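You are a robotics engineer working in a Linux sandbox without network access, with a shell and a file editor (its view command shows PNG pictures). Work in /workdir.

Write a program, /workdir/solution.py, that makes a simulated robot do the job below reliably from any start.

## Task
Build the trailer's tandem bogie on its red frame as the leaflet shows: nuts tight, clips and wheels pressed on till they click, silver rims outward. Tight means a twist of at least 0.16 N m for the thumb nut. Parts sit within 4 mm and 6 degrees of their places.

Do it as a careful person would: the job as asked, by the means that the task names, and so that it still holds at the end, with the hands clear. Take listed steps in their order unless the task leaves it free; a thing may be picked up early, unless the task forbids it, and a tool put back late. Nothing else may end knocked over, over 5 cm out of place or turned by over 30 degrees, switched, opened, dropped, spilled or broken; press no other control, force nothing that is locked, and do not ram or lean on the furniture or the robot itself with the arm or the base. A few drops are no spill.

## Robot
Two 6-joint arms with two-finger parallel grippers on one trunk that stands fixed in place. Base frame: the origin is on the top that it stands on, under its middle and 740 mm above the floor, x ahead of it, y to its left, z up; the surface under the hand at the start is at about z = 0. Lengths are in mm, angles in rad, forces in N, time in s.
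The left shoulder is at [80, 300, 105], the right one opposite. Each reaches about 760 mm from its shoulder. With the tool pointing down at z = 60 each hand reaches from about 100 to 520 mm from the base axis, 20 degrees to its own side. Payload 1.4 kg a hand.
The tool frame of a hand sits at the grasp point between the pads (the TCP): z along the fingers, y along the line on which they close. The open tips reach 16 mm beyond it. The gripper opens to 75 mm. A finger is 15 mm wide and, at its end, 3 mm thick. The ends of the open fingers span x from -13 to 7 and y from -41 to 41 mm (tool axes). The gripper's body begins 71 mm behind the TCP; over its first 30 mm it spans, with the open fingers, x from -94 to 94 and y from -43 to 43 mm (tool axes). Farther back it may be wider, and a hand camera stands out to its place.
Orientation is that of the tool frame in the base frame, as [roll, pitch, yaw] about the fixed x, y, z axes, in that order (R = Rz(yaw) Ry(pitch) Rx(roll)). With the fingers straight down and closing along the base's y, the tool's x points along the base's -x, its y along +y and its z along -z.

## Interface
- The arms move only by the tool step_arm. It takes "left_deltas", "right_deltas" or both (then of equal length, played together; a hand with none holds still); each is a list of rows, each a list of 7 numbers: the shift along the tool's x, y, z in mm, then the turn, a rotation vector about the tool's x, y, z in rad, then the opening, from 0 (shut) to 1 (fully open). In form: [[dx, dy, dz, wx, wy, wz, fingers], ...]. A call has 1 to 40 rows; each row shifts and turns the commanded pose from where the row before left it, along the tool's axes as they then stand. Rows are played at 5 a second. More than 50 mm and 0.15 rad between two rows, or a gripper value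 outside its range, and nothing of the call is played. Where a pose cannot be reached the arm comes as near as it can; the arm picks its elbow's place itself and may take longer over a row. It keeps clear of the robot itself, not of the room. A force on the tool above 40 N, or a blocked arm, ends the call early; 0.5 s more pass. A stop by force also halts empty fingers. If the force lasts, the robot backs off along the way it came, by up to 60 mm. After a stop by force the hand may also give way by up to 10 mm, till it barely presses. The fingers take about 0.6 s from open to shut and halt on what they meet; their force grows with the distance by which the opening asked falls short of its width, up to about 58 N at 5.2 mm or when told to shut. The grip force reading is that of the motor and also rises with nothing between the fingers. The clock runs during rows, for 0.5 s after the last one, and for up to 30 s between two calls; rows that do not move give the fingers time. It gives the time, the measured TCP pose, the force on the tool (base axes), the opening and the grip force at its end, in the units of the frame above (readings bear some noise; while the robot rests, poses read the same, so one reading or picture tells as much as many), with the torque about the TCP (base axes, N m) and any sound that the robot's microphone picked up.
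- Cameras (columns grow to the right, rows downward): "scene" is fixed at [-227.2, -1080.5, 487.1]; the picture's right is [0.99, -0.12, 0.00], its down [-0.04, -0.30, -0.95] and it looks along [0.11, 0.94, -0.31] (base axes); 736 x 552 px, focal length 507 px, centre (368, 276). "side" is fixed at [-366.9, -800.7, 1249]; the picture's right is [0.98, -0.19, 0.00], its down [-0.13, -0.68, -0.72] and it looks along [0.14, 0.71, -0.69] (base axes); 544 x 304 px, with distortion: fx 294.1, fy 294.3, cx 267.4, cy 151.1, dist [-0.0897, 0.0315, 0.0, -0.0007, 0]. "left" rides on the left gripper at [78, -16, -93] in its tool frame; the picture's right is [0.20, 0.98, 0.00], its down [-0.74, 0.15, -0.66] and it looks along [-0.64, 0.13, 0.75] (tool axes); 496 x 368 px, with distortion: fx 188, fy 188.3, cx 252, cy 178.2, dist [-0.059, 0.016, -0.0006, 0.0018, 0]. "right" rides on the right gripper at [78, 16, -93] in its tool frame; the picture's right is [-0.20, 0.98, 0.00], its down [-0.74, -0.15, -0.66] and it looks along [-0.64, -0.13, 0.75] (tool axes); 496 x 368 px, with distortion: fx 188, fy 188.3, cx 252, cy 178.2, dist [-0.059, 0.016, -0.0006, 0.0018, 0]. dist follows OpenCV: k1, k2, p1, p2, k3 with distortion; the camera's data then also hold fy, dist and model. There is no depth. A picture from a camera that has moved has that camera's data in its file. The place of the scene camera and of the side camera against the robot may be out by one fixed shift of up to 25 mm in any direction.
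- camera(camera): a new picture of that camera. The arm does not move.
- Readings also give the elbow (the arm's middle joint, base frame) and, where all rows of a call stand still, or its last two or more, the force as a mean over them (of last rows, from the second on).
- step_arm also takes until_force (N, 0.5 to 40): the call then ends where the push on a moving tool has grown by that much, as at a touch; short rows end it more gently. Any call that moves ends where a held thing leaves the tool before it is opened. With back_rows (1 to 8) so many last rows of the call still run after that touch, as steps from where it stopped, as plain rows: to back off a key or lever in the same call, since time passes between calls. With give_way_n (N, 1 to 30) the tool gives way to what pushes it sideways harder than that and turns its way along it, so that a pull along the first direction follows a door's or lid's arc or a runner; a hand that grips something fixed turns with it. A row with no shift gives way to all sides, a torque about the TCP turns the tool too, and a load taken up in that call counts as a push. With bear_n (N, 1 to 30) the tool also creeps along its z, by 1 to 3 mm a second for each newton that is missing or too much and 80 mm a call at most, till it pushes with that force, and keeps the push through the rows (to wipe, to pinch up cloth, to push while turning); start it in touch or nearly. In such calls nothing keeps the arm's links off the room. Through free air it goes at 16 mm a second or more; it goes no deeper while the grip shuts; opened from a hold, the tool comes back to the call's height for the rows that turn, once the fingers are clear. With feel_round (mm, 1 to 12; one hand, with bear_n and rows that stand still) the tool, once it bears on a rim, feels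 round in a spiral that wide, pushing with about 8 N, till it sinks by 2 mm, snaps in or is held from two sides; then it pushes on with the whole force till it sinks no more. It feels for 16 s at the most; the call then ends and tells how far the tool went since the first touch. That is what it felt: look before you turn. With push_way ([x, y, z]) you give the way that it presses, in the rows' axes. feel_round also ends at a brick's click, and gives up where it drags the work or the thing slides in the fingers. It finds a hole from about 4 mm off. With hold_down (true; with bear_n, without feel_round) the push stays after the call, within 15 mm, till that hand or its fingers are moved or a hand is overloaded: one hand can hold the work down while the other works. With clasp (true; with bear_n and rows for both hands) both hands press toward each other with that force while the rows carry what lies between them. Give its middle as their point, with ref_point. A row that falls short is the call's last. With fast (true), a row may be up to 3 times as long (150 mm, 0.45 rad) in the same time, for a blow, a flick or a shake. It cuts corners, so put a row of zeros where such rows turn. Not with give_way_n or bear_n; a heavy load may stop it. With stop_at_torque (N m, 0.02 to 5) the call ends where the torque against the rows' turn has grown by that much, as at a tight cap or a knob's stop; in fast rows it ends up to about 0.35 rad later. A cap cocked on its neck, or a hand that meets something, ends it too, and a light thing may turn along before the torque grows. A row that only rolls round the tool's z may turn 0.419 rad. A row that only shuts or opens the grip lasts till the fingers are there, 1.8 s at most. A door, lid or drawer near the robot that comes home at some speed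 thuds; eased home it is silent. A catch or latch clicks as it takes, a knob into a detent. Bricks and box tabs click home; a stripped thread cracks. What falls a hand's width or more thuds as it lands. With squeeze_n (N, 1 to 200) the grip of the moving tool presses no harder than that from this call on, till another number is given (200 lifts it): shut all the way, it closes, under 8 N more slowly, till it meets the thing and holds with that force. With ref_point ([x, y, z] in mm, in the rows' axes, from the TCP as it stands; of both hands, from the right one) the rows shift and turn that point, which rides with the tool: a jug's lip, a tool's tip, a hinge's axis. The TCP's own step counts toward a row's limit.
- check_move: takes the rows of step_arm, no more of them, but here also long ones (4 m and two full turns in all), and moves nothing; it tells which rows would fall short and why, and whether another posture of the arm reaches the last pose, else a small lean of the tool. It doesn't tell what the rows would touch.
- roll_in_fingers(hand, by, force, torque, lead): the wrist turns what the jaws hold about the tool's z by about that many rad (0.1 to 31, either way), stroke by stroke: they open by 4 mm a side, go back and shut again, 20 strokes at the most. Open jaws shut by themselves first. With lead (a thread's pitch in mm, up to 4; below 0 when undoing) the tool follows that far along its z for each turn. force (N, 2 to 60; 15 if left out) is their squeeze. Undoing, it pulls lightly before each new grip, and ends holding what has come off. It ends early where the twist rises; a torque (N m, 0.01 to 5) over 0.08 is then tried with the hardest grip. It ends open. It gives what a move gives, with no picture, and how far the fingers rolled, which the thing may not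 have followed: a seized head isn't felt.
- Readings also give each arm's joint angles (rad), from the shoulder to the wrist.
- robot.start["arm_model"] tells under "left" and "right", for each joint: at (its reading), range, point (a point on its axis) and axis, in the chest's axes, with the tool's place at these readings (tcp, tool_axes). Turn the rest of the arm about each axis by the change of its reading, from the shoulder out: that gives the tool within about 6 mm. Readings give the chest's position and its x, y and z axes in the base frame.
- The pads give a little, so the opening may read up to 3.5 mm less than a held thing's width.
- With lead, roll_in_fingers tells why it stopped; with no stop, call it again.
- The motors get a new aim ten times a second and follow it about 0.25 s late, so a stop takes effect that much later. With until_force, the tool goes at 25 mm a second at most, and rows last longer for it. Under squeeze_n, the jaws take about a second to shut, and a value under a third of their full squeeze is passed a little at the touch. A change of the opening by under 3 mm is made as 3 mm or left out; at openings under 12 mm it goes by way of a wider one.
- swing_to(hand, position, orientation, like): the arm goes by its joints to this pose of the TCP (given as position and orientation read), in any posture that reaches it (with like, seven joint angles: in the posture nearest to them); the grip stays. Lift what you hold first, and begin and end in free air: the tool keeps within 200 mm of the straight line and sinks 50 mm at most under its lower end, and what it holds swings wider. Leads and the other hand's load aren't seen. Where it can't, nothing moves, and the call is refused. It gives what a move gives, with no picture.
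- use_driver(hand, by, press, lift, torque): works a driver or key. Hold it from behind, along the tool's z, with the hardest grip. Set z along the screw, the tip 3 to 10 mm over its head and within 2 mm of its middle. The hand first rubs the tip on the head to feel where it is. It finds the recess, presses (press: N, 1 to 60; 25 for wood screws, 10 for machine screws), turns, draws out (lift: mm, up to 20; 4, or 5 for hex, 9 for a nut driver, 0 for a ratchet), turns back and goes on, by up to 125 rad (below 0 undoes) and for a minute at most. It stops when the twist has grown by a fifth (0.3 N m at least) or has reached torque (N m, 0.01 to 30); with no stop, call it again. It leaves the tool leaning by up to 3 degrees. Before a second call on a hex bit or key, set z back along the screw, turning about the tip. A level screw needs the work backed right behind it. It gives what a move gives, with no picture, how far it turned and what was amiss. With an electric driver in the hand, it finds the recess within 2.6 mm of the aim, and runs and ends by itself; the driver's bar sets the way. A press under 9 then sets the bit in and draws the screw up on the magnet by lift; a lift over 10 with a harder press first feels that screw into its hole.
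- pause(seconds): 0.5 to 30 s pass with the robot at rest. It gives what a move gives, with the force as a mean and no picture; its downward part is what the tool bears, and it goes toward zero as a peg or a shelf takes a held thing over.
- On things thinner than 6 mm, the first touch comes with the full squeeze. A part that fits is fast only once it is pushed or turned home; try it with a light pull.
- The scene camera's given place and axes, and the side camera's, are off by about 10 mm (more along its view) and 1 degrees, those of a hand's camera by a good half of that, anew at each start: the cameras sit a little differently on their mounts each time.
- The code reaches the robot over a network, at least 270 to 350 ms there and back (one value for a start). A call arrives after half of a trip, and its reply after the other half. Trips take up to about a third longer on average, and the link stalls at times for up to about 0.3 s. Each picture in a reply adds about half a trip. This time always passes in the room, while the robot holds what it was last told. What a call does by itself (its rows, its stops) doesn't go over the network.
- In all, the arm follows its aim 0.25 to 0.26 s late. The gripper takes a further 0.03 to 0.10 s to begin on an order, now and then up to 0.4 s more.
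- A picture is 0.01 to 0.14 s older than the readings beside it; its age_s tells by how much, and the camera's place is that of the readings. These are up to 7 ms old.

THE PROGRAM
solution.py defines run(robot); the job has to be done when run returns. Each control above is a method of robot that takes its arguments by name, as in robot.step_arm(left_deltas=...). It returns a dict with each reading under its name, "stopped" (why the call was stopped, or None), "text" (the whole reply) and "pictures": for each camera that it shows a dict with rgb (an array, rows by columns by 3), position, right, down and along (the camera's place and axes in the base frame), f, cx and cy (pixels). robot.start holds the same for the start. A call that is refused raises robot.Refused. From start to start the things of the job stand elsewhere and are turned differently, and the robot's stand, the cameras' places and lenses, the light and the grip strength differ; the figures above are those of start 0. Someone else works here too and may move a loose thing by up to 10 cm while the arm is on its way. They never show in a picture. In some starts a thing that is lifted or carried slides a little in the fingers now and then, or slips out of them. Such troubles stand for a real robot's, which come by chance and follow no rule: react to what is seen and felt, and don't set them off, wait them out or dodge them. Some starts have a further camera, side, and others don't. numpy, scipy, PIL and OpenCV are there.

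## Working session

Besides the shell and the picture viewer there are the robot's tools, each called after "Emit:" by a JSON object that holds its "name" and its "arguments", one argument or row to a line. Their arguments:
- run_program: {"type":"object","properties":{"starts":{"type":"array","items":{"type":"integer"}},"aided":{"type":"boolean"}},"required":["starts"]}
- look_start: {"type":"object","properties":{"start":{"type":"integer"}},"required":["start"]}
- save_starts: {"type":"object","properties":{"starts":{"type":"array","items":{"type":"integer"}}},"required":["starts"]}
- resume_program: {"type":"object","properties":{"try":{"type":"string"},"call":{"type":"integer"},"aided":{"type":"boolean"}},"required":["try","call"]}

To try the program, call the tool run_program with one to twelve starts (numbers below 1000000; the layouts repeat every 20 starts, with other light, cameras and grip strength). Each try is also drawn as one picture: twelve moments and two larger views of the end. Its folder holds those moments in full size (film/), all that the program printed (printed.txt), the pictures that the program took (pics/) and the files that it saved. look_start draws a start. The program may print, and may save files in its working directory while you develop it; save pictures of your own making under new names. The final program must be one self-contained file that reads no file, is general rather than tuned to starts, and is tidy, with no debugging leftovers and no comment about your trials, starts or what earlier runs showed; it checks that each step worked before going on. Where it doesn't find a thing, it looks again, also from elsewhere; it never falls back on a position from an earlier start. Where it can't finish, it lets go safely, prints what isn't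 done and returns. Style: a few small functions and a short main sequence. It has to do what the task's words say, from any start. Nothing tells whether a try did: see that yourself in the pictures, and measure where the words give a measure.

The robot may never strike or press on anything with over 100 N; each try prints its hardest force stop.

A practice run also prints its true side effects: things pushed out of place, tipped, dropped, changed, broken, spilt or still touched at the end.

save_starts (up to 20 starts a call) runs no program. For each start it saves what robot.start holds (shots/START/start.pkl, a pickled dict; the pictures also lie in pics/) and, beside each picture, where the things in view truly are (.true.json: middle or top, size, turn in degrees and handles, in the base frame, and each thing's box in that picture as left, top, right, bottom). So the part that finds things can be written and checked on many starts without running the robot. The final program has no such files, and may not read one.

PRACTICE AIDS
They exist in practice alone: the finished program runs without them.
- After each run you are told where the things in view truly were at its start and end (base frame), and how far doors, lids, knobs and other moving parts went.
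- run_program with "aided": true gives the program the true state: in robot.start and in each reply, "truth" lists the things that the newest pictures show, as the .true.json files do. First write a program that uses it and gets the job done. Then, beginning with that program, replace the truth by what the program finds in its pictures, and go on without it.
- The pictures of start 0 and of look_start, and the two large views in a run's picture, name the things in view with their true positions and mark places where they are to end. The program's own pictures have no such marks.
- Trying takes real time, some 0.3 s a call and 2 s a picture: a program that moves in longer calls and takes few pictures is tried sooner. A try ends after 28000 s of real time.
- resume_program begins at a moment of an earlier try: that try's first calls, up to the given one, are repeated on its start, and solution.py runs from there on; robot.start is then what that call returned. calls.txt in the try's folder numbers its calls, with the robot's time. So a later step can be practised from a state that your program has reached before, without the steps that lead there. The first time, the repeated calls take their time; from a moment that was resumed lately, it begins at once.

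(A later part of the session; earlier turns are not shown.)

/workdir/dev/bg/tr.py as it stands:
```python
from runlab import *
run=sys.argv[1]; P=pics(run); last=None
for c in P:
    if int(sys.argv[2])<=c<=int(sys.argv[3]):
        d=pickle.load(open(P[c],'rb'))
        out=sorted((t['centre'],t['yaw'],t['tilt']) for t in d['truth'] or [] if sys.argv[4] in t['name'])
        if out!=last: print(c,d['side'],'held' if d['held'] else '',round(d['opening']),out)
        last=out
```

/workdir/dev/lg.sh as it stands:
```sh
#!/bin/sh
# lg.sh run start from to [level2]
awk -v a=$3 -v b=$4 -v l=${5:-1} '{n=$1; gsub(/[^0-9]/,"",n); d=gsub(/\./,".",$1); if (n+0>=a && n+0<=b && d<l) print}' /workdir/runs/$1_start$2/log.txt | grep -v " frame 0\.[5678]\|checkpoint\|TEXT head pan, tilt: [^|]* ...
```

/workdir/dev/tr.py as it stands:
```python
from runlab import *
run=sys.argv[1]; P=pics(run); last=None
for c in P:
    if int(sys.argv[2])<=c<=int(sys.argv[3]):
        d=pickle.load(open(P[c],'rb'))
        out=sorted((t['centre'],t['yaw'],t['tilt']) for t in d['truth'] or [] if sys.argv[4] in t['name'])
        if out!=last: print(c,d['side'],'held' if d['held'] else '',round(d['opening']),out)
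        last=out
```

```bash
cd /workdir; cat src/e_finding.py; sed -n 95,221p src/c_vision.py
```

```text
# ---------------------------------------------------------------- finding the parts

SURE = .5


class Part:
    def __init__(self, kind, pose, quality=1):
        self.kind, self.pose, self.quality = kind, pose, quality
        self.seat = self.bound = None
        self.seen_by, self.silver, self.tries, self.fast, self.checked = [], 0, 0, False, False


def bottom(shape, T):
    return apply(T, shape.corners)[..., 2].min(-1)


def upright(kind, T):
    """For a round part that doesn't lie flat, the same pose with its y axis as steep as it gets."""
    return T @ turn(Z, np.arctan2(-T[2, 0], T[2, 1])) if kind.round and abs(T[2, 2]) < .9 else T


def levelled(kind, T):
    """The nearest pose in which the part stands square on the table."""
    T = upright(kind, T)
    k = abs(T[2, :3]).argmax()
    axis = np.cross(T[:3, k] * np.sign(T[2, k]), Z)
    T = nudge(T, np.r_[0, 0, 0, unit(axis) * np.arcsin(length(axis))])
    return shift(-bottom(kind.shape, T) * Z) @ T


def views_of(point, views, screens, most):
    """The nearest views that show a point."""
    seeing = [view for view in views if view.clear.ravel()[view.cells(apply(inv(view.pose), [point]))[0]]
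              and not any(shape.hides(place(inv(T) @ view.pose), apply(inv(T), [point]))[0] for shape, T in screens)]
    far = np.array([length(place(view.pose) - point) for view in seeing])
    return [seeing[k] for k in np.argsort(far)[:most] if far[k] < 2 * far.min()]


def plausibility(kind, T):
    """Less than 1 for a part that leans, lies in an unusual way, or at the table's borders, where dark things abound."""
    usual = (1 if abs(upright(kind, T)[2, :3]).max() > .9999 else .94) * (1 if kind.round or T[2, 2] > .7 else .97)
    inland = 1 - .3 * ramp(max(-440 - T[1, 3], T[1, 3] - 560, 120 - T[0, 3]), 0, 50)
    return usual * inland * ramp(bottom(kind.shape, T), -12, -4)


def presence(shape, T, views, screens, doubt, expected=None):
    """Fits a pose that is nearly known; returns it with how well edges and paints agree."""
    T, share, _ = refine([(shape, view) for view in views], T, doubt, expected, (4, 3, 2, 2), screens)
    return T, share ** .6 * max(likeness(shape, T[None], views)[0] / len(views), 0) ** .4


def fit_pose(kind, T, views, screens, leaning):
    """Fits a loose part's pose from near T, square on its support or free to lean."""
    level = levelled(kind, T)
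    T = upright(kind, T) if leaning else shift(place(T) - place(level)) @ level
    T, quality = presence(kind.shape, T, views, screens, doubts((9, 9, 2), (6, 6, 20) if leaning else (.01, .01, 20)), level)
    return Part(kind, upright(kind, T), quality * plausibility(kind, T))


def polish(part, views, screens):
    """Fits a part again from poses round its own, lest the fit rest on wrong edges."""
    for size in (3, 1.5):
        starts = nudge(part.pose, RNG.standard_normal((8, 6)) * doubts((size, size, size / 2), (0, 0, size)))
        part = surest([part, *(fit_pose(part.kind, T, views, screens, False) for T in starts)])
    return part


def agreement(part, views, screens):
    """How well a pose agrees with the views if each of them may be out by a little."""
    shape, total = part.kind.shape, 0
    for view in views:
        T = climb(shape, part.pose, [view], doubts(.8, (.1, .1, 1)), 4, 48)
        share = refine([(shape, view)], T, doubts(1, (.1, .1, 2)), None, (3, 2, 2), screens)[1]
        total += share ** .4 * max(likeness(shape, T[None], [view])[0], 0) ** .6
    return total / len(views) * plausibility(part.kind, part.pose)


def study(part, views, screens):
    """The best fit of a part in close views: first of its place, then of the way that it lies there."""
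    kind, radius = part.kind, part.kind.shape.radius
    part = surest(examine(kind, place(part.pose), views, screens, 6 + radius / 8, [part.pose]))
    rivals = [part, *examine(kind, place(part.pose), views, screens, radius / 6)]
    rivals += [polish(rival, views, screens) for rival in rivals[:len(kind.rests) + 1]]
    way = max(rivals, key=lambda rival: agreement(rival, views, screens)).pose
    return surest(rival for rival in rivals if abs(abs(rival.pose[2, 2]) - abs(way[2, 2])) < .01
                  and (kind.round or rival.pose[:3, 2] @ way[:3, 2] > .99))


def surest(parts):
    return max(parts, key=lambda part: part.quality)


def best_guess(kind, rests, point, spread, views, lean=0):
    """The pose near a point or on the table under it, resting in a given way, in which the paints fit best; and how well."""
    count = 200 if kind.shape.radius < 20 and not lean else 600
    poses = turn(Y, RNG.uniform(-lean, lean, count)) @ np.array(rests)[RNG.integers(len(rests), size=count)]
    x, y, z = (point + RNG.uniform(-spread, spread, (count, 3)) * [1, 1, .5]).T
    floor = -bottom(kind.shape, poses)
    z = np.where(np.arange(count) % 2, z.clip(floor - 4), floor + RNG.choice([0, 0, 8], count))
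    poses = lying(x, y, RNG.uniform(0, 2 * np.pi, count), z) @ poses
    T = poses[likeness(kind.shape, poses, views[:4]).argmax()]
    step = np.clip(spread / 3, 1.2, 8)
    T = climb(kind.shape, T, views, doubts((step, step, min(step, 3)), (10 * lean, 10 * lean, 10)), 7, 64)
    return T, likeness(kind.shape, T[None], views)[0] / len(views)


def examine(kind, point, views, screens, spread, guesses=()):
    """Fits of a part that lies in any pose near a point; first those in which it rests square."""
    guesses = [*guesses, *(best_guess(kind, [rest], point, spread, views)[0] for rest in kind.rests)]
    square = [fit_pose(kind, T, views, screens, False) for T in guesses]
    guesses = [part.pose for part in square] + [best_guess(kind, kind.rests, point, spread, views, 1)[0] for _ in range(2)]
    guesses = [climb(kind.shape, T, views, doubts(2 + kind.shape.radius / 25, (16, 16, 5)), 9, 96) for T in guesses]
    return square + [fit_pose(kind, T, views, screens, True) for T in guesses]


SEARCHED = np.stack(np.meshgrid(np.arange(50., 700, 4), np.arange(-560., 640, 4), [0], indexing="ij"), -1)[:, :, 0]


def hot_spots(kind, views, others, most):
    """Where on the table, known parts aside, the views agree on a patch of the part's paint."""
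    points = (SEARCHED + (place(levelled(kind, kind.rests[0])) + 3 * Z)).astype(np.float32)
    total, weight = 0, 1e-6
    for view in views:
        seen = apply(inv(view.pose).astype(np.float32), points)
        cells = view.cells(seen)
        w = view.clear.ravel()[cells] / (seen ** 2).sum(-1)
        total, weight = total + w * (view.maps[kind.paint].ravel()[cells] + 100.) / 200, weight + w
    blur = np.ptp(kind.shape.corners, axis=0).min() / 12 + .5
    share = total / weight * (above(widened(stamp([(s, T) for s, T in others if s is not FRAME]), 4), SEARCHED) == 0)
    evidence = cv2.GaussianBlur(share, (0, 0), blur) - cv2.GaussianBlur(share, (0, 0), 4 * blur)
    reach = int(kind.shape.radius / 8) * 2 + 3
    peaks = (evidence == cv2.dilate(evidence, np.ones((reach, reach)))) & (evidence > .04)
    return points[peaks][np.argsort(-evidence[peaks])][:most].astype(float)


def find_parts(kind, views, others, most):
    """The parts of a kind that the views show, the surest first; others are the (shape, pose) of known things."""
    screens = [(shape, T) for shape, T in others if shape.radius > 40]
    rough = []
    for point in hot_spots(kind, views, others, 30):
        seeing = views_of(point, views, screens, 6)
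        for _ in range(3 if len(seeing) > 1 else 0):
            T, fit = best_guess(kind, kind.rests, point, kind.shape.radius * .55, seeing)
            rough.append(Part(kind, T, fit * plausibility(kind, T)))
    found = []
    for k, part in enumerate(distinct(rough, others, .17)[:24]):
        seeing = views_of(place(part.pose), views, screens, 8)
        if seeing and (k < most + 5 or len(distinct(found, others, SURE)) < most):
            found.append(surest(examine(kind, place(part.pose), seeing, screens, kind.shape.radius / 5)))
    return distinct([part for part in found if bottom(kind.shape, part.pose) < 30], others, .33)[:most]


def distinct(parts, others, least):
    """Those parts of some quality that lie neither in a known thing nor in a surer part."""
    kept = []
    for part in sorted(parts, key=lambda part: -part.quality):
        shape, taken = part.kind.shape, others + [(other.kind.shape, other.pose) for other in kept]
        if part.quality > least and not any(overlap(shape, part.pose, *other) for other in taken):
            kept.append(part)
    return kept


def overlap(shape, T, other, pose):
    """Whether a good part of one body lies within another."""
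    if length(place(T) - place(pose)) < min(shape.radius, other.radius) / 2:
        return True
    return (other.depth(apply(inv(pose) @ T, shape.skin(400)[0])) > -1.5).mean() > .2


HUB, TYRE = lathe((9, 13), (13, 13), (17, 13), sides=16), lathe((27, 13), (31, 13))


def shine(T, view, screens):
    """A picture's evidence that the hub on a wheel's +z side is the silver one, by how it stands out from the tyre."""
    facing, tones = unit(place(inv(T) @ view.pose))[2], []
    for points in apply(T, HUB), apply(T, TYRE):
        cells = view.cells(apply(inv(view.pose), points))
        seen = view.clear.ravel()[cells] & (points[:, 2] > min(T[2, 3] - 24, 24))
        for shape, pose in screens:
            seen &= ~shape.hides(place(inv(pose) @ view.pose), apply(inv(pose), points), -3)
        if seen.sum() < 25:
            return 0
        tones.append(np.log(view.rgb.reshape(-1, 3)[cells[seen]].mean(1) + 6))
    contrast = np.percentile(tones[0], 80) - np.median(tones[1])
    return ramp(facing, .25, .55) * np.clip(contrast - min(.1 + 1.05 * facing, .8), -.4, .4)


def turn_silver_up(part, views, screens):
    """Turns a wheel's pose so that its z points out of the silver rim, by these views and, less so, by earlier ones."""
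    evidence = sum(shine(part.pose, view, screens) - shine(part.pose @ FLIP, view, screens) for view in views)
    log("shine", round(evidence, 2), round(part.silver, 2), show(part.pose))  #D
    evidence += min(part.silver, 1) * .6
    part.pose, part.silver = part.pose if evidence >= 0 else part.pose @ FLIP, abs(evidence)
    out = []
    for sight in SIGHTS:
        across = unit(np.cross(sight, [.6, .8, 0]))
        axes = np.array([across, np.cross(sight, across), sight])
        order = np.argsort(points @ sight)
        ij = (points[order] @ axes[:2].T / cell + size / 2).astype(int)
        front = np.full((size, size), -1, np.float32)
        front[ij[:, 0], ij[:, 1]] = order
        body = cv2.morphologyEx((front >= 0).astype(np.uint8), cv2.MORPH_CLOSE, np.ones((2, 2))) | (front >= 0)
        front[paints[front.astype(int)] == ANY] = -1
        near = cv2.dilate(front, np.ones((7, 7)))
        inner, outer = front[front >= 0].astype(int), np.argwhere((near >= 0) & (body == 0))
        inner = inner[np.argsort(paints[inner], kind="stable")]
        weight = np.cumsum(np.bincount(paints[inner])[paints[inner]] ** -.45)
        inner = inner[np.searchsorted(weight, (np.arange(INNER) + .5) / INNER * weight[-1])]
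        outer = outer[np.linspace(0, len(outer) - 1, OUTER).astype(int)]
        beside = near[outer[:, 0], outer[:, 1]].astype(int)
        around = np.c_[(outer + .5 - size / 2) * cell, points[beside] @ sight] @ axes
        both = np.r_[inner, beside]
        out.append(np.c_[np.r_[points[inner], around], paints[both], 2 * normals[both] * (normals[both] @ sight)[:, None] - sight])
    out = np.array(out, np.float32)
    return out[..., :3].copy(), out[..., 3].astype(np.int32), out[..., 4:]


def likeness(shape, poses, views):
    """For each pose, the sum over the views of how well the paints fit: 1 for a perfect one.

    A mirror shows its paint only where it reflects what is overhead; elsewhere it looks like the table."""
    total = 0
    for view, (member, offset) in itertools.product(views, shape.members):
        points, paints, glints = templates(member)
        M = (inv(view.pose) @ poses @ offset).astype(np.float32)
        sight = (place(inv(M)) @ SIGHTS.T).argmax(-1)
        fits = view.maps.ravel()[paints[sight] * view.clear.size + view.cells(apply(M, points[sight]))]
        shows, lacks = WITHIN, 1 - WITHIN
        if member.mirror:
            shows = WITHIN * ramp((glints[sight] @ (poses @ offset)[:, 2, :3, None])[..., 0], GL0, GL1)
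            lacks = (1 - shows) * (paints[sight] == LIGHT)
        weights = shows / (shows.sum(-1, keepdims=True) + 1) - lacks / lacks.sum(-1, keepdims=True)
        total = total + (fits * weights).sum(-1) / 200 * member.grain
    return total / sum(member.grain for member, _ in shape.members)


def climb(shape, T, views, spread, rounds=7, count=120):
    """The pose near T with the best likeness, by a cloud of poses that draws together."""
    mean, root = np.zeros(6), np.diag(spread)
    for _ in range(rounds):
        x = mean + RNG.standard_normal((count, len(root))) @ root
        best = x[np.argsort(-likeness(shape, nudge(T, x), views))[:count // 8]]
        root = np.linalg.qr(np.r_[(best - best.mean(0)) * np.sqrt(.75 / len(best)), root * .5], "r")
        mean = best.mean(0)
    return nudge(T, mean)


def outline(shape, T, view, screens):
    """The shape's visible edge points: place in the camera's frame, pixel, outward normal, weight."""
    M = inv(view.pose) @ T
    eye, e = place(inv(M)), shape.edges
    sight = unit(eye - e[:, :3])
    first, second = (e[:, 6:9] * sight).sum(1), (e[:, 9:12] * sight).sum(1)
    rim = first * second < 0
    crease = ((e[:, 6:9] * e[:, 9:12]).sum(1) < .6) & (np.minimum(first, second) > .1)
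    groove = (e[:, 12] == GROOVE) & (first > .3) & (length(eye - e[:, :3]) < 150)
    keep = (rim | crease | groove) & view.clear.ravel()[view.cells(apply(M, e[:, :3]))]
    for other, pose in [(shape, T), *screens]:
        A = inv(pose)
        keep[keep] = ~other.hides(place(A @ view.pose), apply(A @ T, e[keep, :3]), .15 if pose is T else -.5)
    e = e[keep]
    points = apply(M, e[:, :3])
    uv = view.pixels(points)
    along, out = (view.pixels(points + d @ M[:3, :3].T * .01) - uv for d in (e[:, 3:6], e[:, 6:9] + e[:, 9:12]))
    normal = unit(along[:, ::-1] * [-1, 1])
    normal *= np.where((normal * out).sum(1) < 0, -1, 1)[:, None]
    return points, uv, normal, np.minimum(length(along) * 100, 3), e[:, 12].astype(int), rim[keep]


def edge_offsets(view, uv, normal, paint, rim, reach):
    """How far along its normal the likeliest edge in the picture lies from each point, and how clear it is."""
    s = np.arange(-reach - 1.5, reach + 1.6, .5)
    at = uv[:, None] + s[:, None] * normal[:, None]
    side = (normal[:, ::-1] * [-.7, .7])[:, None]
    image = view.rgb.astype(np.float32)
    colour = sample(image, at) + sample(image, at + side) + sample(image, at - side)
    slope = length(colour[:, 3:] - colour[:, :-3]) / 4.5
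    dip = gaussian_filter1d(colour[:, 1:-2] + colour[:, 2:-1], 1.6, axis=1, order=2).sum(-1).clip(0)
    slope = np.where((paint == GROOVE)[:, None], dip / 2, slope)
    s = (s[4:-1] + s[1:-4]) / 2
    before, here, after = slope[:, :-2], slope[:, 1:-1], slope[:, 2:]
    merit = np.sqrt(here) * (here > before) * (here >= after) * np.exp(-(s / reach) ** 2)
    u, v = np.moveaxis((at + .5).astype(int), -1, 0)
    fits = view.maps[paint.clip(0, ANY - 1)[:, None], v.clip(0, view.SIZE[1] - 1), u.clip(0, view.SIZE[0] - 1)]
    within, beyond = fits[:, :-5] / 200 + .5, fits[:, 5:] / 200 + .5
    merit *= np.where((paint >= ANY)[:, None], 1, (.3 + within) * np.where(rim[:, None], 1.4 - beyond, 1))
    pick = np.arange(len(uv)), merit.argmax(1)
    a, b, c = before[pick], here[pick], after[pick]
    return s[pick[1]] + .25 * (a - c) / np.minimum(a - 2 * b + c, -1e-6), ramp(b, 2, 10) * (merit[pick] > 0)


def edge_terms(shape, T, view, reach, screens=()):
    """The normal equations for a nudge of T towards the picture's edges; edge length found, and expected."""
    points, uv, normal, weight, paint, rim = outline(shape, T, view, screens)
    if len(uv) < 6:
        return np.zeros((6, 6)), np.zeros(6), 0, 0
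    offset, clearness = edge_offsets(view, uv, normal, paint, rim, reach)
    pull = np.c_[normal, -(normal * points[:, :2]).sum(1) / points[:, 2]] * view.f / points[:, 2:] @ view.pose[:3, :3].T
    J = np.c_[pull, np.cross(apply(view.pose, points) - place(T), pull)]
    w = weight * clearness / (1 + (4 * offset / reach) ** 2) ** 2
    return J.T @ (J * w[:, None]), J.T @ (w * offset), weight @ (clearness * np.exp(-(offset / 1.2) ** 2)), weight.sum()


def refine(sightings, T, doubt, expected=None, reaches=(5, 4, 3, 2, 2), screens=()):
    """Fits a pose to the edges in (shape, view) pairs, loosely held at the expected pose by its six doubts.

    Returns the pose, the share of the edges that was found, and what the pictures alone tell of the pose."""
    expected = T if expected is None else expected
    for reach in reaches:
        H, g, found, total = map(sum, zip(*[edge_terms(shape, T, view, reach, screens) for shape, view in sightings]))
        back = difference(expected, T)
        hold = 1 / (np.square(doubt) + back ** 2 / 4)
        T = nudge(T, np.linalg.solve(H + np.diag(hold), g + hold * back))
    return T, found / max(total, 10), H


def best_fit(sightings, starts, doubt, expected, screens=(), toll=.02):
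    """The best fit from several starts, and its share; straying from the expected pose costs a toll."""
    fits = [refine(sightings, T, doubt, expected, (4, 3, 2, 2, 2), screens)[:2] for T in starts]
    return max(fits, key=lambda fit: fit[1] - toll * length(difference(fit[0], expected) / doubts(1, 5)))
```

```bash
cd /workdir/dev; python runlab.py 045_start44 885 887 892 894 1237 1239 2>&1 | tail -3
```

```text
(no output)
```

View /workdir/dev/v.png

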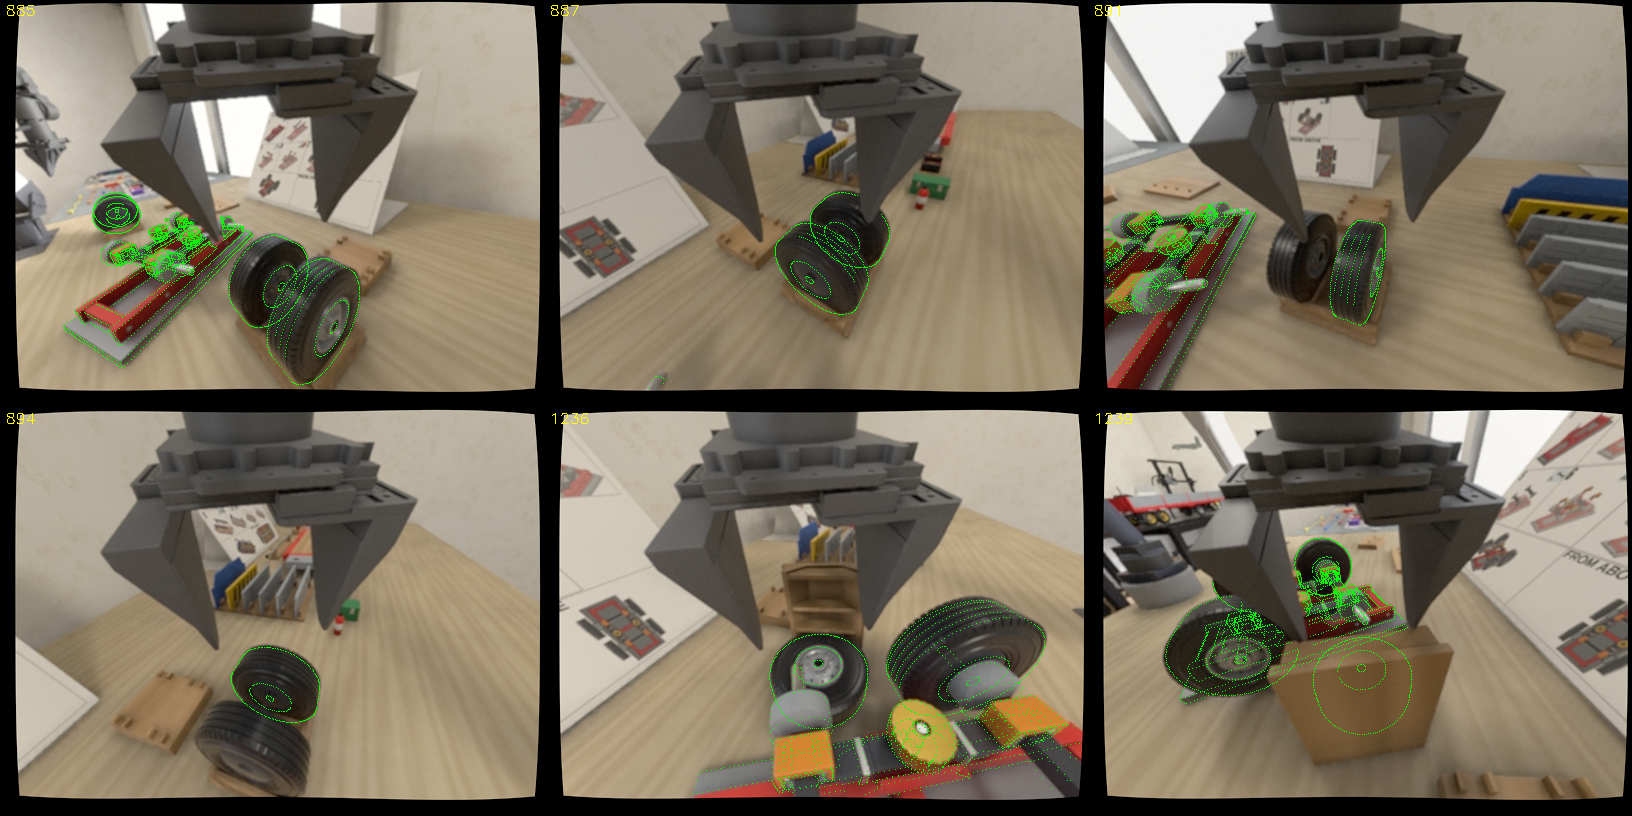

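```bash
cd /workdir/dev; W=170 ./lg.sh 045 57 1600 1740 | grep -v " route\|cheapest" | cut -c1-170 | head -40; python tr.py 045_start57 1600 1740 wheel | cut -c1-220 | head -20; grep "found wheel\|site\|dragged" ../runs/045_start57/log.txt | cut -c1-160
```

```text
[1612] pinched 25 55.1 
[1613] pinched 25 55.1 
[1614] TEXT heard: snap
[1614] pinched 35 55.1 snap
[1617] SEATED wheel 0 (0.65, [-0.0, 0.0, -1.0]) (0.33, [-0.0, -6.0, -0.0])
[1617] choose wheel [[1.6, 1.2], [1.6, 1.2]] stops 0 [-0. 0.] 0 3
[1624] inspect wheel left (319.1,184.8,54.2 yaw -128 z [-0.01, 0.41, 0.91]) 0.47 [-5.4 25. 4.2]
[1624] TROUBLE the wheel isn't where it was
[1626] choose wheel [[1.3, 0.9]] stops 0 [-0. 0.] 0 3
[1632] inspect wheel left (327.8,186.4,28.0 yaw 136 z [0.0, -0.0, 1.0]) 0.47 [7.7 -30.6 -22. ]
[1632] shine 0.23 1.19 (327.8,186.4,28.0 yaw 136 z [-0.0, 0.0, -1.0])
[1632] choose wheel [[60.0, 60.0]] stops 190 [-0. 0.] 0 2
[1632] slanted 24.1 Grip(width=np.float64(31.0), mounts=False, slant=np.float64(-0.7853981633974483))
[1640] hover wheel 0.2 [-0.2 0. 0. ] [-0.1 0.2 0. ] (301.7,207.1,36.5 yaw -134 z [0.51, -0.49, -0.71])
[1640] TROUBLE the wheel has moved
[1646] inspect wheel left (331.4,176.7,32.8 yaw 124 z [-0.0, -0.0, 1.0]) 0.46 [3.7 -9.8 4.8]
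[1646] shine 0.0 0.83 (331.4,176.7,32.8 yaw 124 z [0.0, 0.0, -1.0])
[1646] tipping 5.4 10 (305.0,150.7,39.8 yaw 44 z [0.0, 0.0, -1.0]) (171.4,-36.2,94.7 yaw 70 z [-0.34, -0.93, -0.1])
[1653] TEXT stopped in row 1 (left hand): the force on the tool passed its limit at 40 N (the readings are from after the stop)
[1654] resync [-2.3 1.3 0.1] 22.37
[1654] TROUBLE stopped in row 1 (left hand): the force on the tool passed its limit at 40 N (the readings are from after the stop)
[1660] inspect wheel left (335.8,133.6,36.2 yaw 140 z [0.0, 0.0, 1.0]) 0.58 [4.3 -43.1 3.4]
[1660] shine -0.76 0.5 (335.8,133.6,36.2 yaw 140 z [-0.0, -0.0, -1.0])
[1660] tipping 5.4 10 (307.4,109.8,43.2 yaw 40 z [-0.0, -0.0, -1.0]) (171.4,-36.2,94.7 yaw 70 z [-0.34, -0.93, -0.1])
[1681] wedged 74.2
[1684] TEXT stopped in row 4 (left hand): the held thing left the tool
[1685] resync [-0.1 -3.6 0.6] 37.16
[1685] TROUBLE stopped in row 4 (left hand): the held thing left the tool
[1696] shine 0.95 0 (173.8,-33.5,15.0 yaw -84 z [-0.01, -0.01, 1.0])
[1696] shine 0.08 0 (338.9,95.5,13.6 yaw -87 z [-0.0, -0.0, 1.0])
[1696] searched wheel [('(173.8,-33.5,15.0 yaw -84 z [-0.01, -0.01, 1.0])', np.float64(0.79)), ('(338.9,95.5,13.6 yaw -87 z [-0.0, -0.0, 1.0])', np.float64(0.75))]
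[1700] inspect wheel right (173.7,-34.0,14.8 yaw -84 z [-0.0, -0.01, 1.0]) 0.82 [-0.1 -0.5 -0.2]
[1700] shine 0.62 0.95 (173.7,-34.0,14.8 yaw -84 z [-0.0, -0.01, 1.0])
[1700] tipping 6.1 9 (210.6,-36.7,21.9 yaw 176 z [0.0, 0.01, -1.0]) (190.0,96.0,94.7 yaw -90 z [0.0, 0.99, -0.1])
[1716] wedged 74.5
[1729] inspect wheel left (338.7,95.5,13.4 yaw -87 z [0.0, 0.0, 1.0]) 0.51 [-0.2 -0.1 -0.2]
[1729] shine 0.8 0.08 (338.7,95.5,13.4 yaw -87 z [0.0, 0.0, 1.0])
[1729] tipping 19.8 9 (349.5,130.9,20.4 yaw -107 z [-0.0, -0.0, -1.0]) (170.0,-76.0,94.7 yaw 90 z [-0.0, -0.99, -0.1])
[1735] TROUBLE the fingers met something
1601 right  74 [([306.0, 218.0, 51.0], -74.0, 62), ([310.0, 176.0, 50.0], -72.0, 90), ([342.0, -99.0, 57.0], 7.0, 90), ([445.0, -92.0, 57.0], 35.0, 90)]
1617 right  75 [([306.0, 218.0, 51.0], -74.0, 62), ([310.0, 176.0, 50.0], -72.0, 90), ([342.0, -99.0, 57.0], 7.0, 90), ([445.0, -90.0, 57.0], 7.0, 90)]
1622 left  75 [([306.0, 218.0, 51.0], -74.0, 62), ([307.0, 205.0, 11.0], -83.0, 0), ([310.0, 176.0, 50.0], -72.0, 90), ([342.0, -99.0, 57.0], 7.0, 90), ([445.0, -90.0, 57.0], 7.0, 90)]
1629 left  75 [([306.0, 218.0, 51.0], -74.0, 62), ([310.0, 176.0, 50.0], -72.0, 90), ([342.0, -99.0, 57.0], 7.0, 90), ([445.0, -90.0, 57.0], 7.0, 90)]
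1632 left  75 [([306.0, 218.0, 51.0], -74.0, 62), ([307.0, 205.0, 11.0], -83.0, 0), ([310.0, 176.0, 50.0], -72.0, 90), ([342.0, -99.0, 57.0], 7.0, 90), ([445.0, -90.0, 57.0], 7.0, 90)]
1640 left  45 [([312.0, 206.0, 50.0], -81.0, 54), ([314.0, 195.0, 11.0], -84.0, 0), ([318.0, 158.0, 51.0], -83.0, 75), ([342.0, -99.0, 57.0], 7.0, 90), ([445.0, -90.0, 57.0], 7.0, 90)]
1644 left  75 [([313.0, 204.0, 50.0], -81.0, 53), ([318.0, 157.0, 51.0], -83.0, 75), ([342.0, -99.0, 57.0], 7.0, 90), ([445.0, -90.0, 57.0], 7.0, 90)]
1646 left  75 [([312.0, 204.0, 50.0], -81.0, 53), ([314.0, 194.0, 11.0], -83.0, 0), ([318.0, 157.0, 51.0], -83.0, 75), ([342.0, -99.0, 57.0], 7.0, 90), ([445.0, -90.0, 57.0], 7.0, 90)]
1658 left  75 [([326.0, 150.0, 38.0], -84.0, 9), ([327.0, 109.0, 13.0], -77.0, 0), ([342.0, -99.0, 57.0], 7.0, 90), ([445.0, -90.0, 57.0], 7.0, 90)]
1660 left  75 [([307.0, 204.0, 11.0], -78.0, 0), ([326.0, 150.0, 38.0], -84.0, 9), ([327.0, 109.0, 13.0], -77.0, 0), ([342.0, -99.0, 57.0], 7.0, 90), ([445.0, -90.0, 57.0], 7.0, 90)]
1690 right  75 [([173.0, -27.0, 13.0], -59.0, 0), ([328.0, 109.0, 13.0], -78.0, 0), ([342.0, -99.0, 57.0], 7.0, 90), ([445.0, -90.0, 57.0], 7.0, 90)]
1700 right  75 [([173.0, -27.0, 13.0], -59.0, 0), ([237.0, -209.0, 11.0], -101.0, 0), ([328.0, 109.0, 13.0], -78.0, 0), ([342.0, -99.0, 57.0], 7.0, 90), ([445.0, -90.0, 57.0], 7.0, 90)]
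1727 left  75 [([181.0, 147.0, 13.0], 34.0, 0), ([328.0, 109.0, 13.0], -78.0, 0), ([342.0, -99.0, 57.0], 7.0, 90), ([445.0, -90.0, 57.0], 7.0, 90)]
1729 left  75 [([181.0, 147.0, 13.0], 34.0, 0), ([307.0, 204.0, 11.0], -78.0, 0), ([328.0, 109.0, 13.0], -78.0, 0), ([342.0, -99.0, 57.0], 7.0, 90), ([445.0, -90.0, 57.0], 7.0, 90)]
[47] found wheel (232.5,-192.3,50.0 yaw -14 z [-0.25, -0.97, 0.0]) 0.71 3.18
[47] found wheel (218.1,-247.9,50.0 yaw -14 z [-0.25, -0.97, 0.0]) 0.71 0.81
[47] found wheel (324.6,159.8,50.0 yaw -176 z [-0.08, 1.0, -0.0]) 0.69 2.16
[47] found wheel (320.1,217.0,50.0 yaw -176 z [-0.08, 1.0, -0.0]) 0.69 1.19
[47] site 7.0 7.0 [0. 0. 0.]
```

```bash
cd /workdir/dev; W=170 ./lg.sh 045 57 160 520 | grep -v " route\|cheapest\|choose" | cut -c1-170 | head -50; grep "found washer" ../runs/045_start57/log.txt | cut -c1-160;  python tr.py 045_start57 1 520 washer | cut -c1-220 | sort -k4 -u | head
```

```text
[168] led in washer 1 0 0.2 [0.1 0.4 0.2] [0.5, -0.5, 2.3] (383.8,-9.3,72.3 yaw 167 z [0.32, -0.08, -0.94])
[172] SEATED washer 1 (0.63, [0.0, 1.0, 0.0]) (0.0, [1.0, 0.0, 6.0])
[178] inspect washer left (614.9,380.1,10.7 yaw 167 z [0.0, 0.0, 1.0]) 0.52 [3.5 1.9 5.2]
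[178] TROUBLE the washer isn't where it was
[229] searched washer [('(541.1,-231.8,4.5 yaw -69 z [-0.93, -0.36, 0.0])', np.float64(0.37))]
[229] slanted 100.1 Grip(width=np.float64(23.0), mounts=False, slant=np.float64(-0.5235987755982988))
[237] inspect washer right (546.6,-236.7,5.2 yaw -5 z [-0.09, -0.99, 0.05]) 0.43 [5.6 -4.9 0.7]
[237] TROUBLE the washer isn't where it was
[288] searched washer [('(553.4,-124.9,9.8 yaw 153 z [0.46, 0.89, -0.0])', np.float64(0.37))]
[288] slanted 25.2 Grip(width=np.float64(23.0), mounts=False, slant=np.float64(0.2617993877991494))
[294] inspect washer right (557.7,-126.0,5.1 yaw -161 z [-0.32, 0.95, 0.0]) 0.4 [4.3 -1.2 -4.7]
[294] TROUBLE the washer isn't where it was
[345] searched washer [('(553.9,-140.9,5.4 yaw 149 z [0.51, 0.86, 0.0])', np.float64(0.37))]
[345] slanted 32.0 Grip(width=np.float64(23.0), mounts=False, slant=np.float64(0.2617993877991494))
[352] inspect washer right (556.3,-137.5,5.8 yaw -163 z [-0.24, 0.79, 0.57]) 0.34 [2.3 3.4 0.4]
[352] TROUBLE the washer isn't where it was
[405] searched washer [('(111.5,299.6,8.1 yaw 88 z [0.98, -0.03, 0.21])', np.float64(0.39))]
[405] slanted 246.9 Grip(width=np.float64(23.0), mounts=False, slant=np.float64(-0.2617993877991494))
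[408] TEXT left hand out of reach, approached as far as the arm can: row 23 (row 23: the arm would meet the robot's body; short by 11.0 mm and 0.052 rad)
[409] resync [0.2 -0.1 0.1] 7.5
[409] TROUBLE the arm fell short
[411] slanted 246.9 Grip(width=np.float64(23.0), mounts=False, slant=np.float64(-0.2617993877991494))
[413] TEXT left hand out of reach, approached as far as the arm can: row 24 (row 24: the arm would meet the robot's body; short by 22.0 mm and 0.105 rad)
[414] resync [0.7 0.1 0.2] 12.32
[414] TROUBLE the arm fell short
[416] slanted 246.9 Grip(width=np.float64(23.0), mounts=False, slant=np.float64(-0.2617993877991494))
[416] TROUBLE the washer isn't where it was
[464] searched washer []
[464] TROUBLE no washer is to be seen
[514] searched washer [('(612.3,371.2,4.0 yaw -35 z [-0.58, -0.82, -0.0])', np.float64(0.38))]
[47] found washer (228.6,125.1,3.9 yaw 11 z [0.0, 0.0, 1.0]) 0.62 0
[47] found washer (611.4,378.2,5.5 yaw 70 z [0.89, -0.32, 0.31]) 0.4 0
156 left held 16 [([385.0, 8.0, 84.0], 146.0, 1), ([586.0, 411.0, 4.0], -152.0, 0)]
3 left  75 [([218.0, 135.0, 4.0], 177.0, 0), ([586.0, 411.0, 4.0], -152.0, 0)]
172 left  32 [([384.0, 10.0, 56.0], 146.0, 0), ([586.0, 411.0, 4.0], -152.0, 0)]
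```

```bash
cd /workdir/dev; python tr.py 045_start57 1 1600 wheel | python -c "
import sys,re
last=None
for l in sys.stdin:
    m=[x for x in re.findall(r'\(\[(\d+)\.0, (-?\d+)\.0, (\d+)\.0\], (-?\d+)\.0, (\d+)\)',l) if int(x[1])>100 and int(x[2])>40]
    if len(m)==2 and m!=last: print(l.split()[0:3],m); last=m
"; W=170 ./lg.sh 045 57 514 560 | grep -v " route\|cheapest\|choose" | cut -c1-170 | head
```

```text
['3', 'left', '75'] [('302', '234', '50', '-83', '90'), ('309', '176', '50', '-83', '90')]
['1285', 'left', '75'] [('306', '222', '52', '-69', '69'), ('310', '176', '50', '5', '90')]
['1287', 'left', '75'] [('306', '218', '51', '-74', '62'), ('310', '176', '50', '-72', '90')]
[514] searched washer [('(612.3,371.2,4.0 yaw -35 z [-0.58, -0.82, -0.0])', np.float64(0.38))]
[522] inspect washer left (613.7,380.8,11.1 yaw 141 z [-0.0, -0.0, 1.0]) 0.56 [1.5 9.6 7.2]
[526] hover washer 0.65 [-0.1 -0.2 -1.3] [0.1 0.1 -0. ] (608.9,378.9,22.0 yaw -159 z [0.47, 0.18, -0.87])
[534] gripped 3.4 16.9 [1.8 0. 2.9]
[538] load 0.72 [0.8 0.3 0.3] [0.1 2.6 -0. ] 16.6
[554] led in washer 0 0 1.9 [-0. 0.8 1.8] [-5.4, 4.4, -2.9] (388.3,-73.7,72.4 yaw 92 z [0.02, -0.56, -0.83])
[558] SEATED washer 0 (0.71, [-0.0, 0.0, 1.0]) (0.0, [0.0, -1.0, 7.0])
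```

```bash
cd /workdir/dev; W=170 ./lg.sh 045 57 1120 1290 | grep -v "cheapest" | cut -c1-170 | head -50; python tr.py 045_start57 1120 1290 clip | cut -c1-250 | head -14
```

```text
[1131] pressed [2.3 -2.1 7.4] 
[1131] TROUBLE the clip isn't fast
[1133] choose clip [[11.5, 8.1, 7.9], [11.9, 11.8, 9.7], [10.1, 6.9, 60.0]] stops 0 [0. 0. 6.] 2 2
[1141] inspect clip left (606.6,310.9,10.7 yaw -19 z [-0.0, 0.0, 1.0]) 0.54 [0. 1. 3.]
[1141] choose clip [[11.5, 8.1, 7.9], [11.9, 11.8, 9.7], [10.1, 6.9, 60.0]] stops 0 [0. 0. 6.] 2 2
[1148] hover clip 0.43 [0.4 -0.1 -0. ] [0. 0.1 0.6] (601.7,312.6,22.6 yaw 161 z [0.47, -0.17, -0.87])
[1159] gripped 1.4 23.4 [1.9 0. 0.6]
[1167] load 0.61 [0.1 0.3 -0.8] [-0. -0.9 0.1] 23.4
[1178] led in clip 2 0 0.6 [-0.4 -1.2 -1.9] [-4.6, 1.9, 3.8] (438.1,-5.1,77.1 yaw 92 z [0.02, -0.5, -0.87])
[1195] press 22 [2.5 -2.1 3.9] [-4.2, 2.5, 0.1]
[1196] TEXT heard: snap
[1196] pressed [2.4 -2.4 3.1] snap
[1198] SEATED clip 2 (0.83, [-0.0, -0.0, 0.0]) (0.43, [-0.0, 0.0, 6.0])
[1198] choose clip [[13.4, 12.7], [12.2, 11.4]] stops 0 [0. 6.] 1 1
[1205] inspect clip left (542.7,84.3,20.5 yaw 170 z [0.18, 0.98, -0.0]) 0.05 [6.7 4.7 15.5]
[1205] TROUBLE the clip isn't where it was
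[1206] choose clip [[13.4, 12.7]] stops 0 [0. 0.] 0 3
[1212] inspect clip left (336.2,-15.2,63.4 yaw 91 z [0.51, 0.02, 0.86]) 0.69 [2.7 -2.3 3.4]
[1212] choose clip [[60.0, 60.0]] stops 720 [0. 0.] 0 1
[1212] slanted 3.8 Grip(width=np.float64(29.0), mounts=False, slant=np.float64(-0.5235987755982988))
[1217] hover clip 0.71 [-0.2 -0.1 0.1] [-0.1 -0.2 0.1] (336.7,-12.5,76.0 yaw 102 z [0.02, -0.3, -0.95])
[1225] gripped -1.4 23.0 [-0.3 0. 0.3]
[1225] drop inf 17.2 (200.0,0.0,7.5 yaw 0 z [0.0, 0.0, 1.0]) 0.0
[1228] load 0.57 [-1.6 0. -6.7] [-0.1 -2.5 0.1] 23.0
[1242] choose clip [[5.2, 8.4]] stops 0 [0. 0.] 0 1
[1242] route 27 60.0
[1249] inspect clip right (200.1,8.9,10.0 yaw -37 z [0.0, 0.0, -1.0]) 0.69 [-0.3 10.1 2.5]
[1249] choose clip [[43.9, 47.2]] stops 720 [0. 0.] 0 1
[1251] route 16 45.0
[1257] inspect clip left (198.9,10.2,8.9 yaw -38 z [-0.0, 0.0, -1.0]) 0.68 [-1.1 1.3 -1.2]
[1257] choose clip [[43.7, 47.0]] stops 720 [0. 0.] 0 1
[1261] hover clip 0.63 [-0.2 0.9 -0.8] [0. 0. 0.3] (193.4,14.5,17.8 yaw 142 z [0.51, -0.39, -0.77])
[1271] gripped 1.7 23.0 [2.7 0. 0.1]
[1271] drop inf 42.6 (220.0,240.0,7.0 yaw -100 z [0.17, 0.98, 0.0]) -2.0
[1274] load 0.65 [0.8 0.2 -2.9] [-0. -3.8 0.1] 23.0
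[1283] choose clip [[22.9, 26.4]] stops 720 [0. 0.] 0 1
[1283] route 22 70.0
[1285] route 41 50.0
[1287] route 38 47.0
[1289] inspect clip left (222.1,229.1,6.6 yaw 6 z [0.23, 0.97, 0.0]) 0.58 [0.6 -8.9 -0.4]
[1289] choose clip [[22.9, 26.4]] stops 720 [0. 0.] 0 1
1121 left  0 [([335.0, 1.0, 64.0], 96.0, 27), ([442.0, -53.0, 60.0], -85.0, 0), ([551.0, 175.0, 7.0], 8.0, 0)]
1136 left  75 [([442.0, -53.0, 60.0], -85.0, 0), ([551.0, 175.0, 7.0], 8.0, 0), ([582.0, 341.0, 7.0], -15.0, 0)]
1141 left  75 [([442.0, -53.0, 60.0], -85.0, 0), ([582.0, 341.0, 7.0], -15.0, 0)]
1148 left  38 [([442.0, -53.0, 60.0], -85.0, 0), ([551.0, 175.0, 7.0], 8.0, 0), ([582.0, 341.0, 7.0], -15.0, 0)]
1167 left held 23 [([335.0, 1.0, 64.0], 95.0, 27), ([436.0, 16.0, 78.0], -85.0, 0), ([442.0, -53.0, 60.0], -85.0, 0)]
1183 left  0 [([335.0, 1.0, 64.0], 95.0, 27), ([442.0, -53.0, 60.0], -85.0, 0), ([551.0, 175.0, 7.0], 8.0, 0)]
1200 left  75 [([435.0, 14.0, 60.0], -84.0, 0), ([442.0, -53.0, 60.0], -85.0, 0), ([551.0, 175.0, 7.0], 8.0, 0)]
1208 left  75 [([335.0, 1.0, 64.0], 95.0, 27), ([435.0, 14.0, 60.0], -84.0, 0), ([442.0, -53.0, 60.0], -85.0, 0)]
1228 left held 23 [([196.0, 4.0, 39.0], -179.0, 4), ([435.0, 14.0, 60.0], -84.0, 0), ([442.0, -53.0, 60.0], -85.0, 0)]
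1245 right  75 [([197.0, 18.0, 7.0], -34.0, 180), ([435.0, 14.0, 60.0], -84.0, 0), ([442.0, -53.0, 60.0], -85.0, 0)]
1249 right  75 [([197.0, 18.0, 7.0], -34.0, 180), ([442.0, -53.0, 60.0], -85.0, 0), ([551.0, 175.0, 7.0], 8.0, 0)]
1274 left held 23 [([206.0, 247.0, 32.0], -100.0, 109), ([442.0, -53.0, 60.0], -85.0, 0), ([551.0, 175.0, 7.0], 8.0, 0)]
1285 left  75 [([207.0, 239.0, 7.0], -98.0, 90), ([442.0, -53.0, 60.0], -85.0, 0), ([551.0, 175.0, 7.0], 8.0, 0)]
```

```bash
cd /workdir/dev; cat ../src/f_heights.py; for r in 043 044 045; do for d in ../runs/${r}_start*; do echo -n "$(basename $d) n=$(grep -c ' route ' $d/log.txt): "; grep " route " $d/log.txt | awk '$4>19{printf "%s%s ", $1,$4}' | sed 's/\.0//g' | cut -c1-200; echo; done; done
```

```text
# ---------------------------------------------------------------- what stands in the way

MAP_CORNER, MAP_SIZE = np.array([-200, -720]), (1000, 1440)
LEVELS = np.array([0, 6, 12, 20, 28, 40, 55, 75, 100, 130, 170, 255], np.uint8)
BOARD = 10
CLEARANCE = 14


def carve(views):
    """A map of heights by the millimetre: the lowest level through which the views see wood, or a board's."""
    ground = np.dstack([np.moveaxis(np.mgrid[2:MAP_SIZE[0]:4, 2:MAP_SIZE[1]:4], 0, -1) + MAP_CORNER,
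                        np.zeros(np.array(MAP_SIZE) // 4)]).astype(np.float32)
    votes, voters = np.zeros((2,) + LEVELS.shape + ground.shape[:2])
    votes[-1], tan = 2, 0
    for view in views:
        wood = cv2.erode(view.tan, np.ones((3, 3))).ravel()
        for k in np.flatnonzero(LEVELS < place(view.pose)[2] - 40):
            seen = apply((inv(view.pose) @ shift(LEVELS[k] * Z)).astype(np.float32), ground)
            cells = view.cells(seen)
            near = view.clear.ravel()[cells] & (seen[..., 2] > 20) & ((seen ** 2).sum(-1) < 520 ** 2)
            voters[k] += near
            votes[k] += near & (wood[cells] > 0)
            tan = tan + wood[cells] * near * float(k == 1)
    tan = (tan / votes[1].clip(1)).astype(np.uint8)
    boards = (cv2.medianBlur(tan, 3) > cv2.medianBlur(np.maximum(tan, 85), 51) + 18.) * np.uint8(BOARD)
    boards = cv2.morphologyEx(boards, cv2.MORPH_OPEN, np.ones((7, 7)))
    heights = np.maximum(LEVELS[(votes >= np.maximum(2, .4 * voters)).argmax(0)], boards)
    return cv2.resize(cv2.medianBlur(heights, 3), MAP_SIZE[::-1], interpolation=cv2.INTER_NEAREST)


def open_up(heights):
    """What shows no wood is the robot's foot in front, the floor at the left, and the leaning leaflet at the back."""
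    front = heights[:110 - MAP_CORNER[0]]
    front[front > 40] = 40
    bare = (heights[100 - MAP_CORNER[0]:600 - MAP_CORNER[0]] == 0).mean(0) > .5
    heights[:, np.flatnonzero(bare).max(initial=1100) - 12:] = 0
    back = heights[470 - MAP_CORNER[0]:, -340 - MAP_CORNER[1]:340 - MAP_CORNER[1]]
    tall = cv2.morphologyEx((back > 90).astype(np.uint8), cv2.MORPH_CLOSE, np.ones((5, 61)))
    depth = np.maximum.accumulate(cv2.morphologyEx(tall, cv2.MORPH_OPEN, np.ones((5, 61)))).cumsum(0)
    back[depth > 0] = (8 + 2.1 * depth[depth > 0]).clip(0, 255)


def stamp(things):
    """The map of the heights of (shape, pose) pairs."""
    heights = np.zeros(MAP_SIZE, np.uint8)
    solids = [apply(T, hull.points) for shape, T in things for hull in shape.hulls]
    for corners in sorted(solids, key=lambda corners: corners[:, 2].max()):
        rim = cv2.convexHull(((corners[:, :2] - MAP_CORNER)[:, ::-1] * 16).astype(np.int32))
        cv2.fillConvexPoly(heights, rim, round(np.clip(corners[:, 2].max(), 1, 255)), shift=4)
    return heights


def widened(heights, by):
    return cv2.dilate(heights, np.ones((2 * by + 1,) * 2))


def above(heights, points):
    """How far each point lies above a map."""
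    i, j = np.moveaxis((points[..., :2] + (.5 - MAP_CORNER).astype(points.dtype)).astype(np.int32), -1, 0)
    return points[..., 2] - heights[i.clip(0, MAP_SIZE[0] - 1), j.clip(0, MAP_SIZE[1] - 1)]


class Room:
    """The heights of the known things, and of everything with a small and with a wide margin."""

    def __init__(self, terrain, things):
        self.known = stamp(things)
        self.near = widened(np.maximum(terrain, self.known), 2)
        self.wide = widened(self.near, 10)

    def crowding(self, tools, opening):
        """By how much the fingers must stay above these tool poses, and what the closeness of things costs."""
        tools = tools.astype(np.float32)
        fingers = apply(tools, np.concatenate([finger_points(opening), finger_points(opening + CLEARANCE)], -2))
        lift = (1 - above(self.known, fingers)).max(-1).clip(0)
        close = (-above(self.near, fingers).min(-1) - lift).clip(0)
        body = apply(tools, BODY_POINTS)
        known, near, wide = (above(heights, body).min(-1) + lift for heights in (self.known, self.near, self.wide))
        cost = close / 2.5 + (12 - wide).clip(0, 36) / 4 - near.clip(None, 0) / 1.5
        return lift, np.where((known > 3) & (near > -25), cost, np.inf)
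043_start42 n=115: [88]119 [102]57 [689]44 [982]22 

043_start54 n=108: [686]96 [689]120 [694]134 [817]46 

044_start40 n=108: [763]20 

044_start43 n=137: 
044_start45 n=94: [51]36 [61]26 [88]64 [91]103 [96]62 [104]86 [108]112 [111]46 [121]40 [125]54 [128]66 [132]94 [136]138 [141]36 [146]62 [149]55 [151]47 [154]41 [159]58 [164]49 [176]33 [196]26 [198]65 [201]68 [207]48 [2

044_start46 n=100: 
044_start48 n=121: [258]38 [261]74 [263]87 [274]33 [458]73 [462]103 [1119]198 

044_start49 n=111: 
044_start51 n=282: [90]49 [238]63 [278]56 [293]26 [398]63 [597]42 [889]63 [907]77 [960]66 [1117]63 [1175]36 [1220]63 [1457]62 [1534]27 [1581]73 [1597]165 [1607]167 [1635]56 [1673]73 [1750]42 [1783]72 [2029]48 [2034]73 [

044_start62 n=120: [1044]37 

044_start68 n=156: [213]37 [229]23 [257]23 [428]75 [431]41 [1016]42 [1244]35 [1399]199 

044_start74 n=114: [87]29 [743]95 [746]101 [749]96 [762]38 [798]23 [814]54 

045_start41 n=102: [136]26 [176]50 [259]29 [421]50 [462]31 [706]41 [764]24 [808]50 [829]33 [1068]50 [1259]27 [1261]50 

045_start43 n=141: [572]25 [837]22 [840]29 

045_start44 n=397: [592]99 [622]145 [642]237 [1218]38 [1221]39 [1273]38 [1276]42 [1637]37 [1640]49 [1737]22 [1740]25 

045_start45 n=167: [47]64 [50]75 [90]107 [108]31 [113]107 [115]231 [128]211 [228]21 [230]28 [245]140 [249]133 [252]114 [290]61 [294]77 [296]62 [299]65 [302]33 [708]48 [1232]35 

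045_start47 n=511: [835]95 [862]48 [1633]22 [1737]66 [1740]58 [1785]29 [1787]66 [1790]58 [1835]22 [1837]66 [1840]56 [1879]21 [1882]25 [1885]28 [1887]85 [1890]79 [1932]25 [1935]29 [1937]84 [1940]77 [1985]22 [1987]85 [199

045_start50 n=109: 
045_start51 n=286: [90]49 [190]64 [268]53 [410]73 [585]54 [792]73 [858]69 [927]64 [945]71 [995]57 [1083]64 [1138]54 [1173]64 [1320]40 [1322]64 [1338]34 [1362]60 [1373]33 [1376]48 [1378]36 [1381]36 [1390]31 [1393]31 [141

045_start52 n=236: [118]25 [123]42 [169]26 [178]42 [203]26 [228]26 [278]26 [397]42 [448]42 [459]22 [668]42 [925]42 [989]20 [1050]26 [1116]26 [1236]21 [1372]42 [1393]42 [1468]24 

045_start55 n=127: [220]48 [236]43 [1138]28 

045_start57 n=309: [48]40 [181]36 [184]34 [204]60 [218]21 [220]29 [223]24 [229]38 [235]82 [240]41 [243]35 [263]60 [298]38 [301]37 [321]60 [335]24 [357]37 [360]35 [380]60 [394]22 [407]205 [412]205 [417]74 [420]36 [440]60
```

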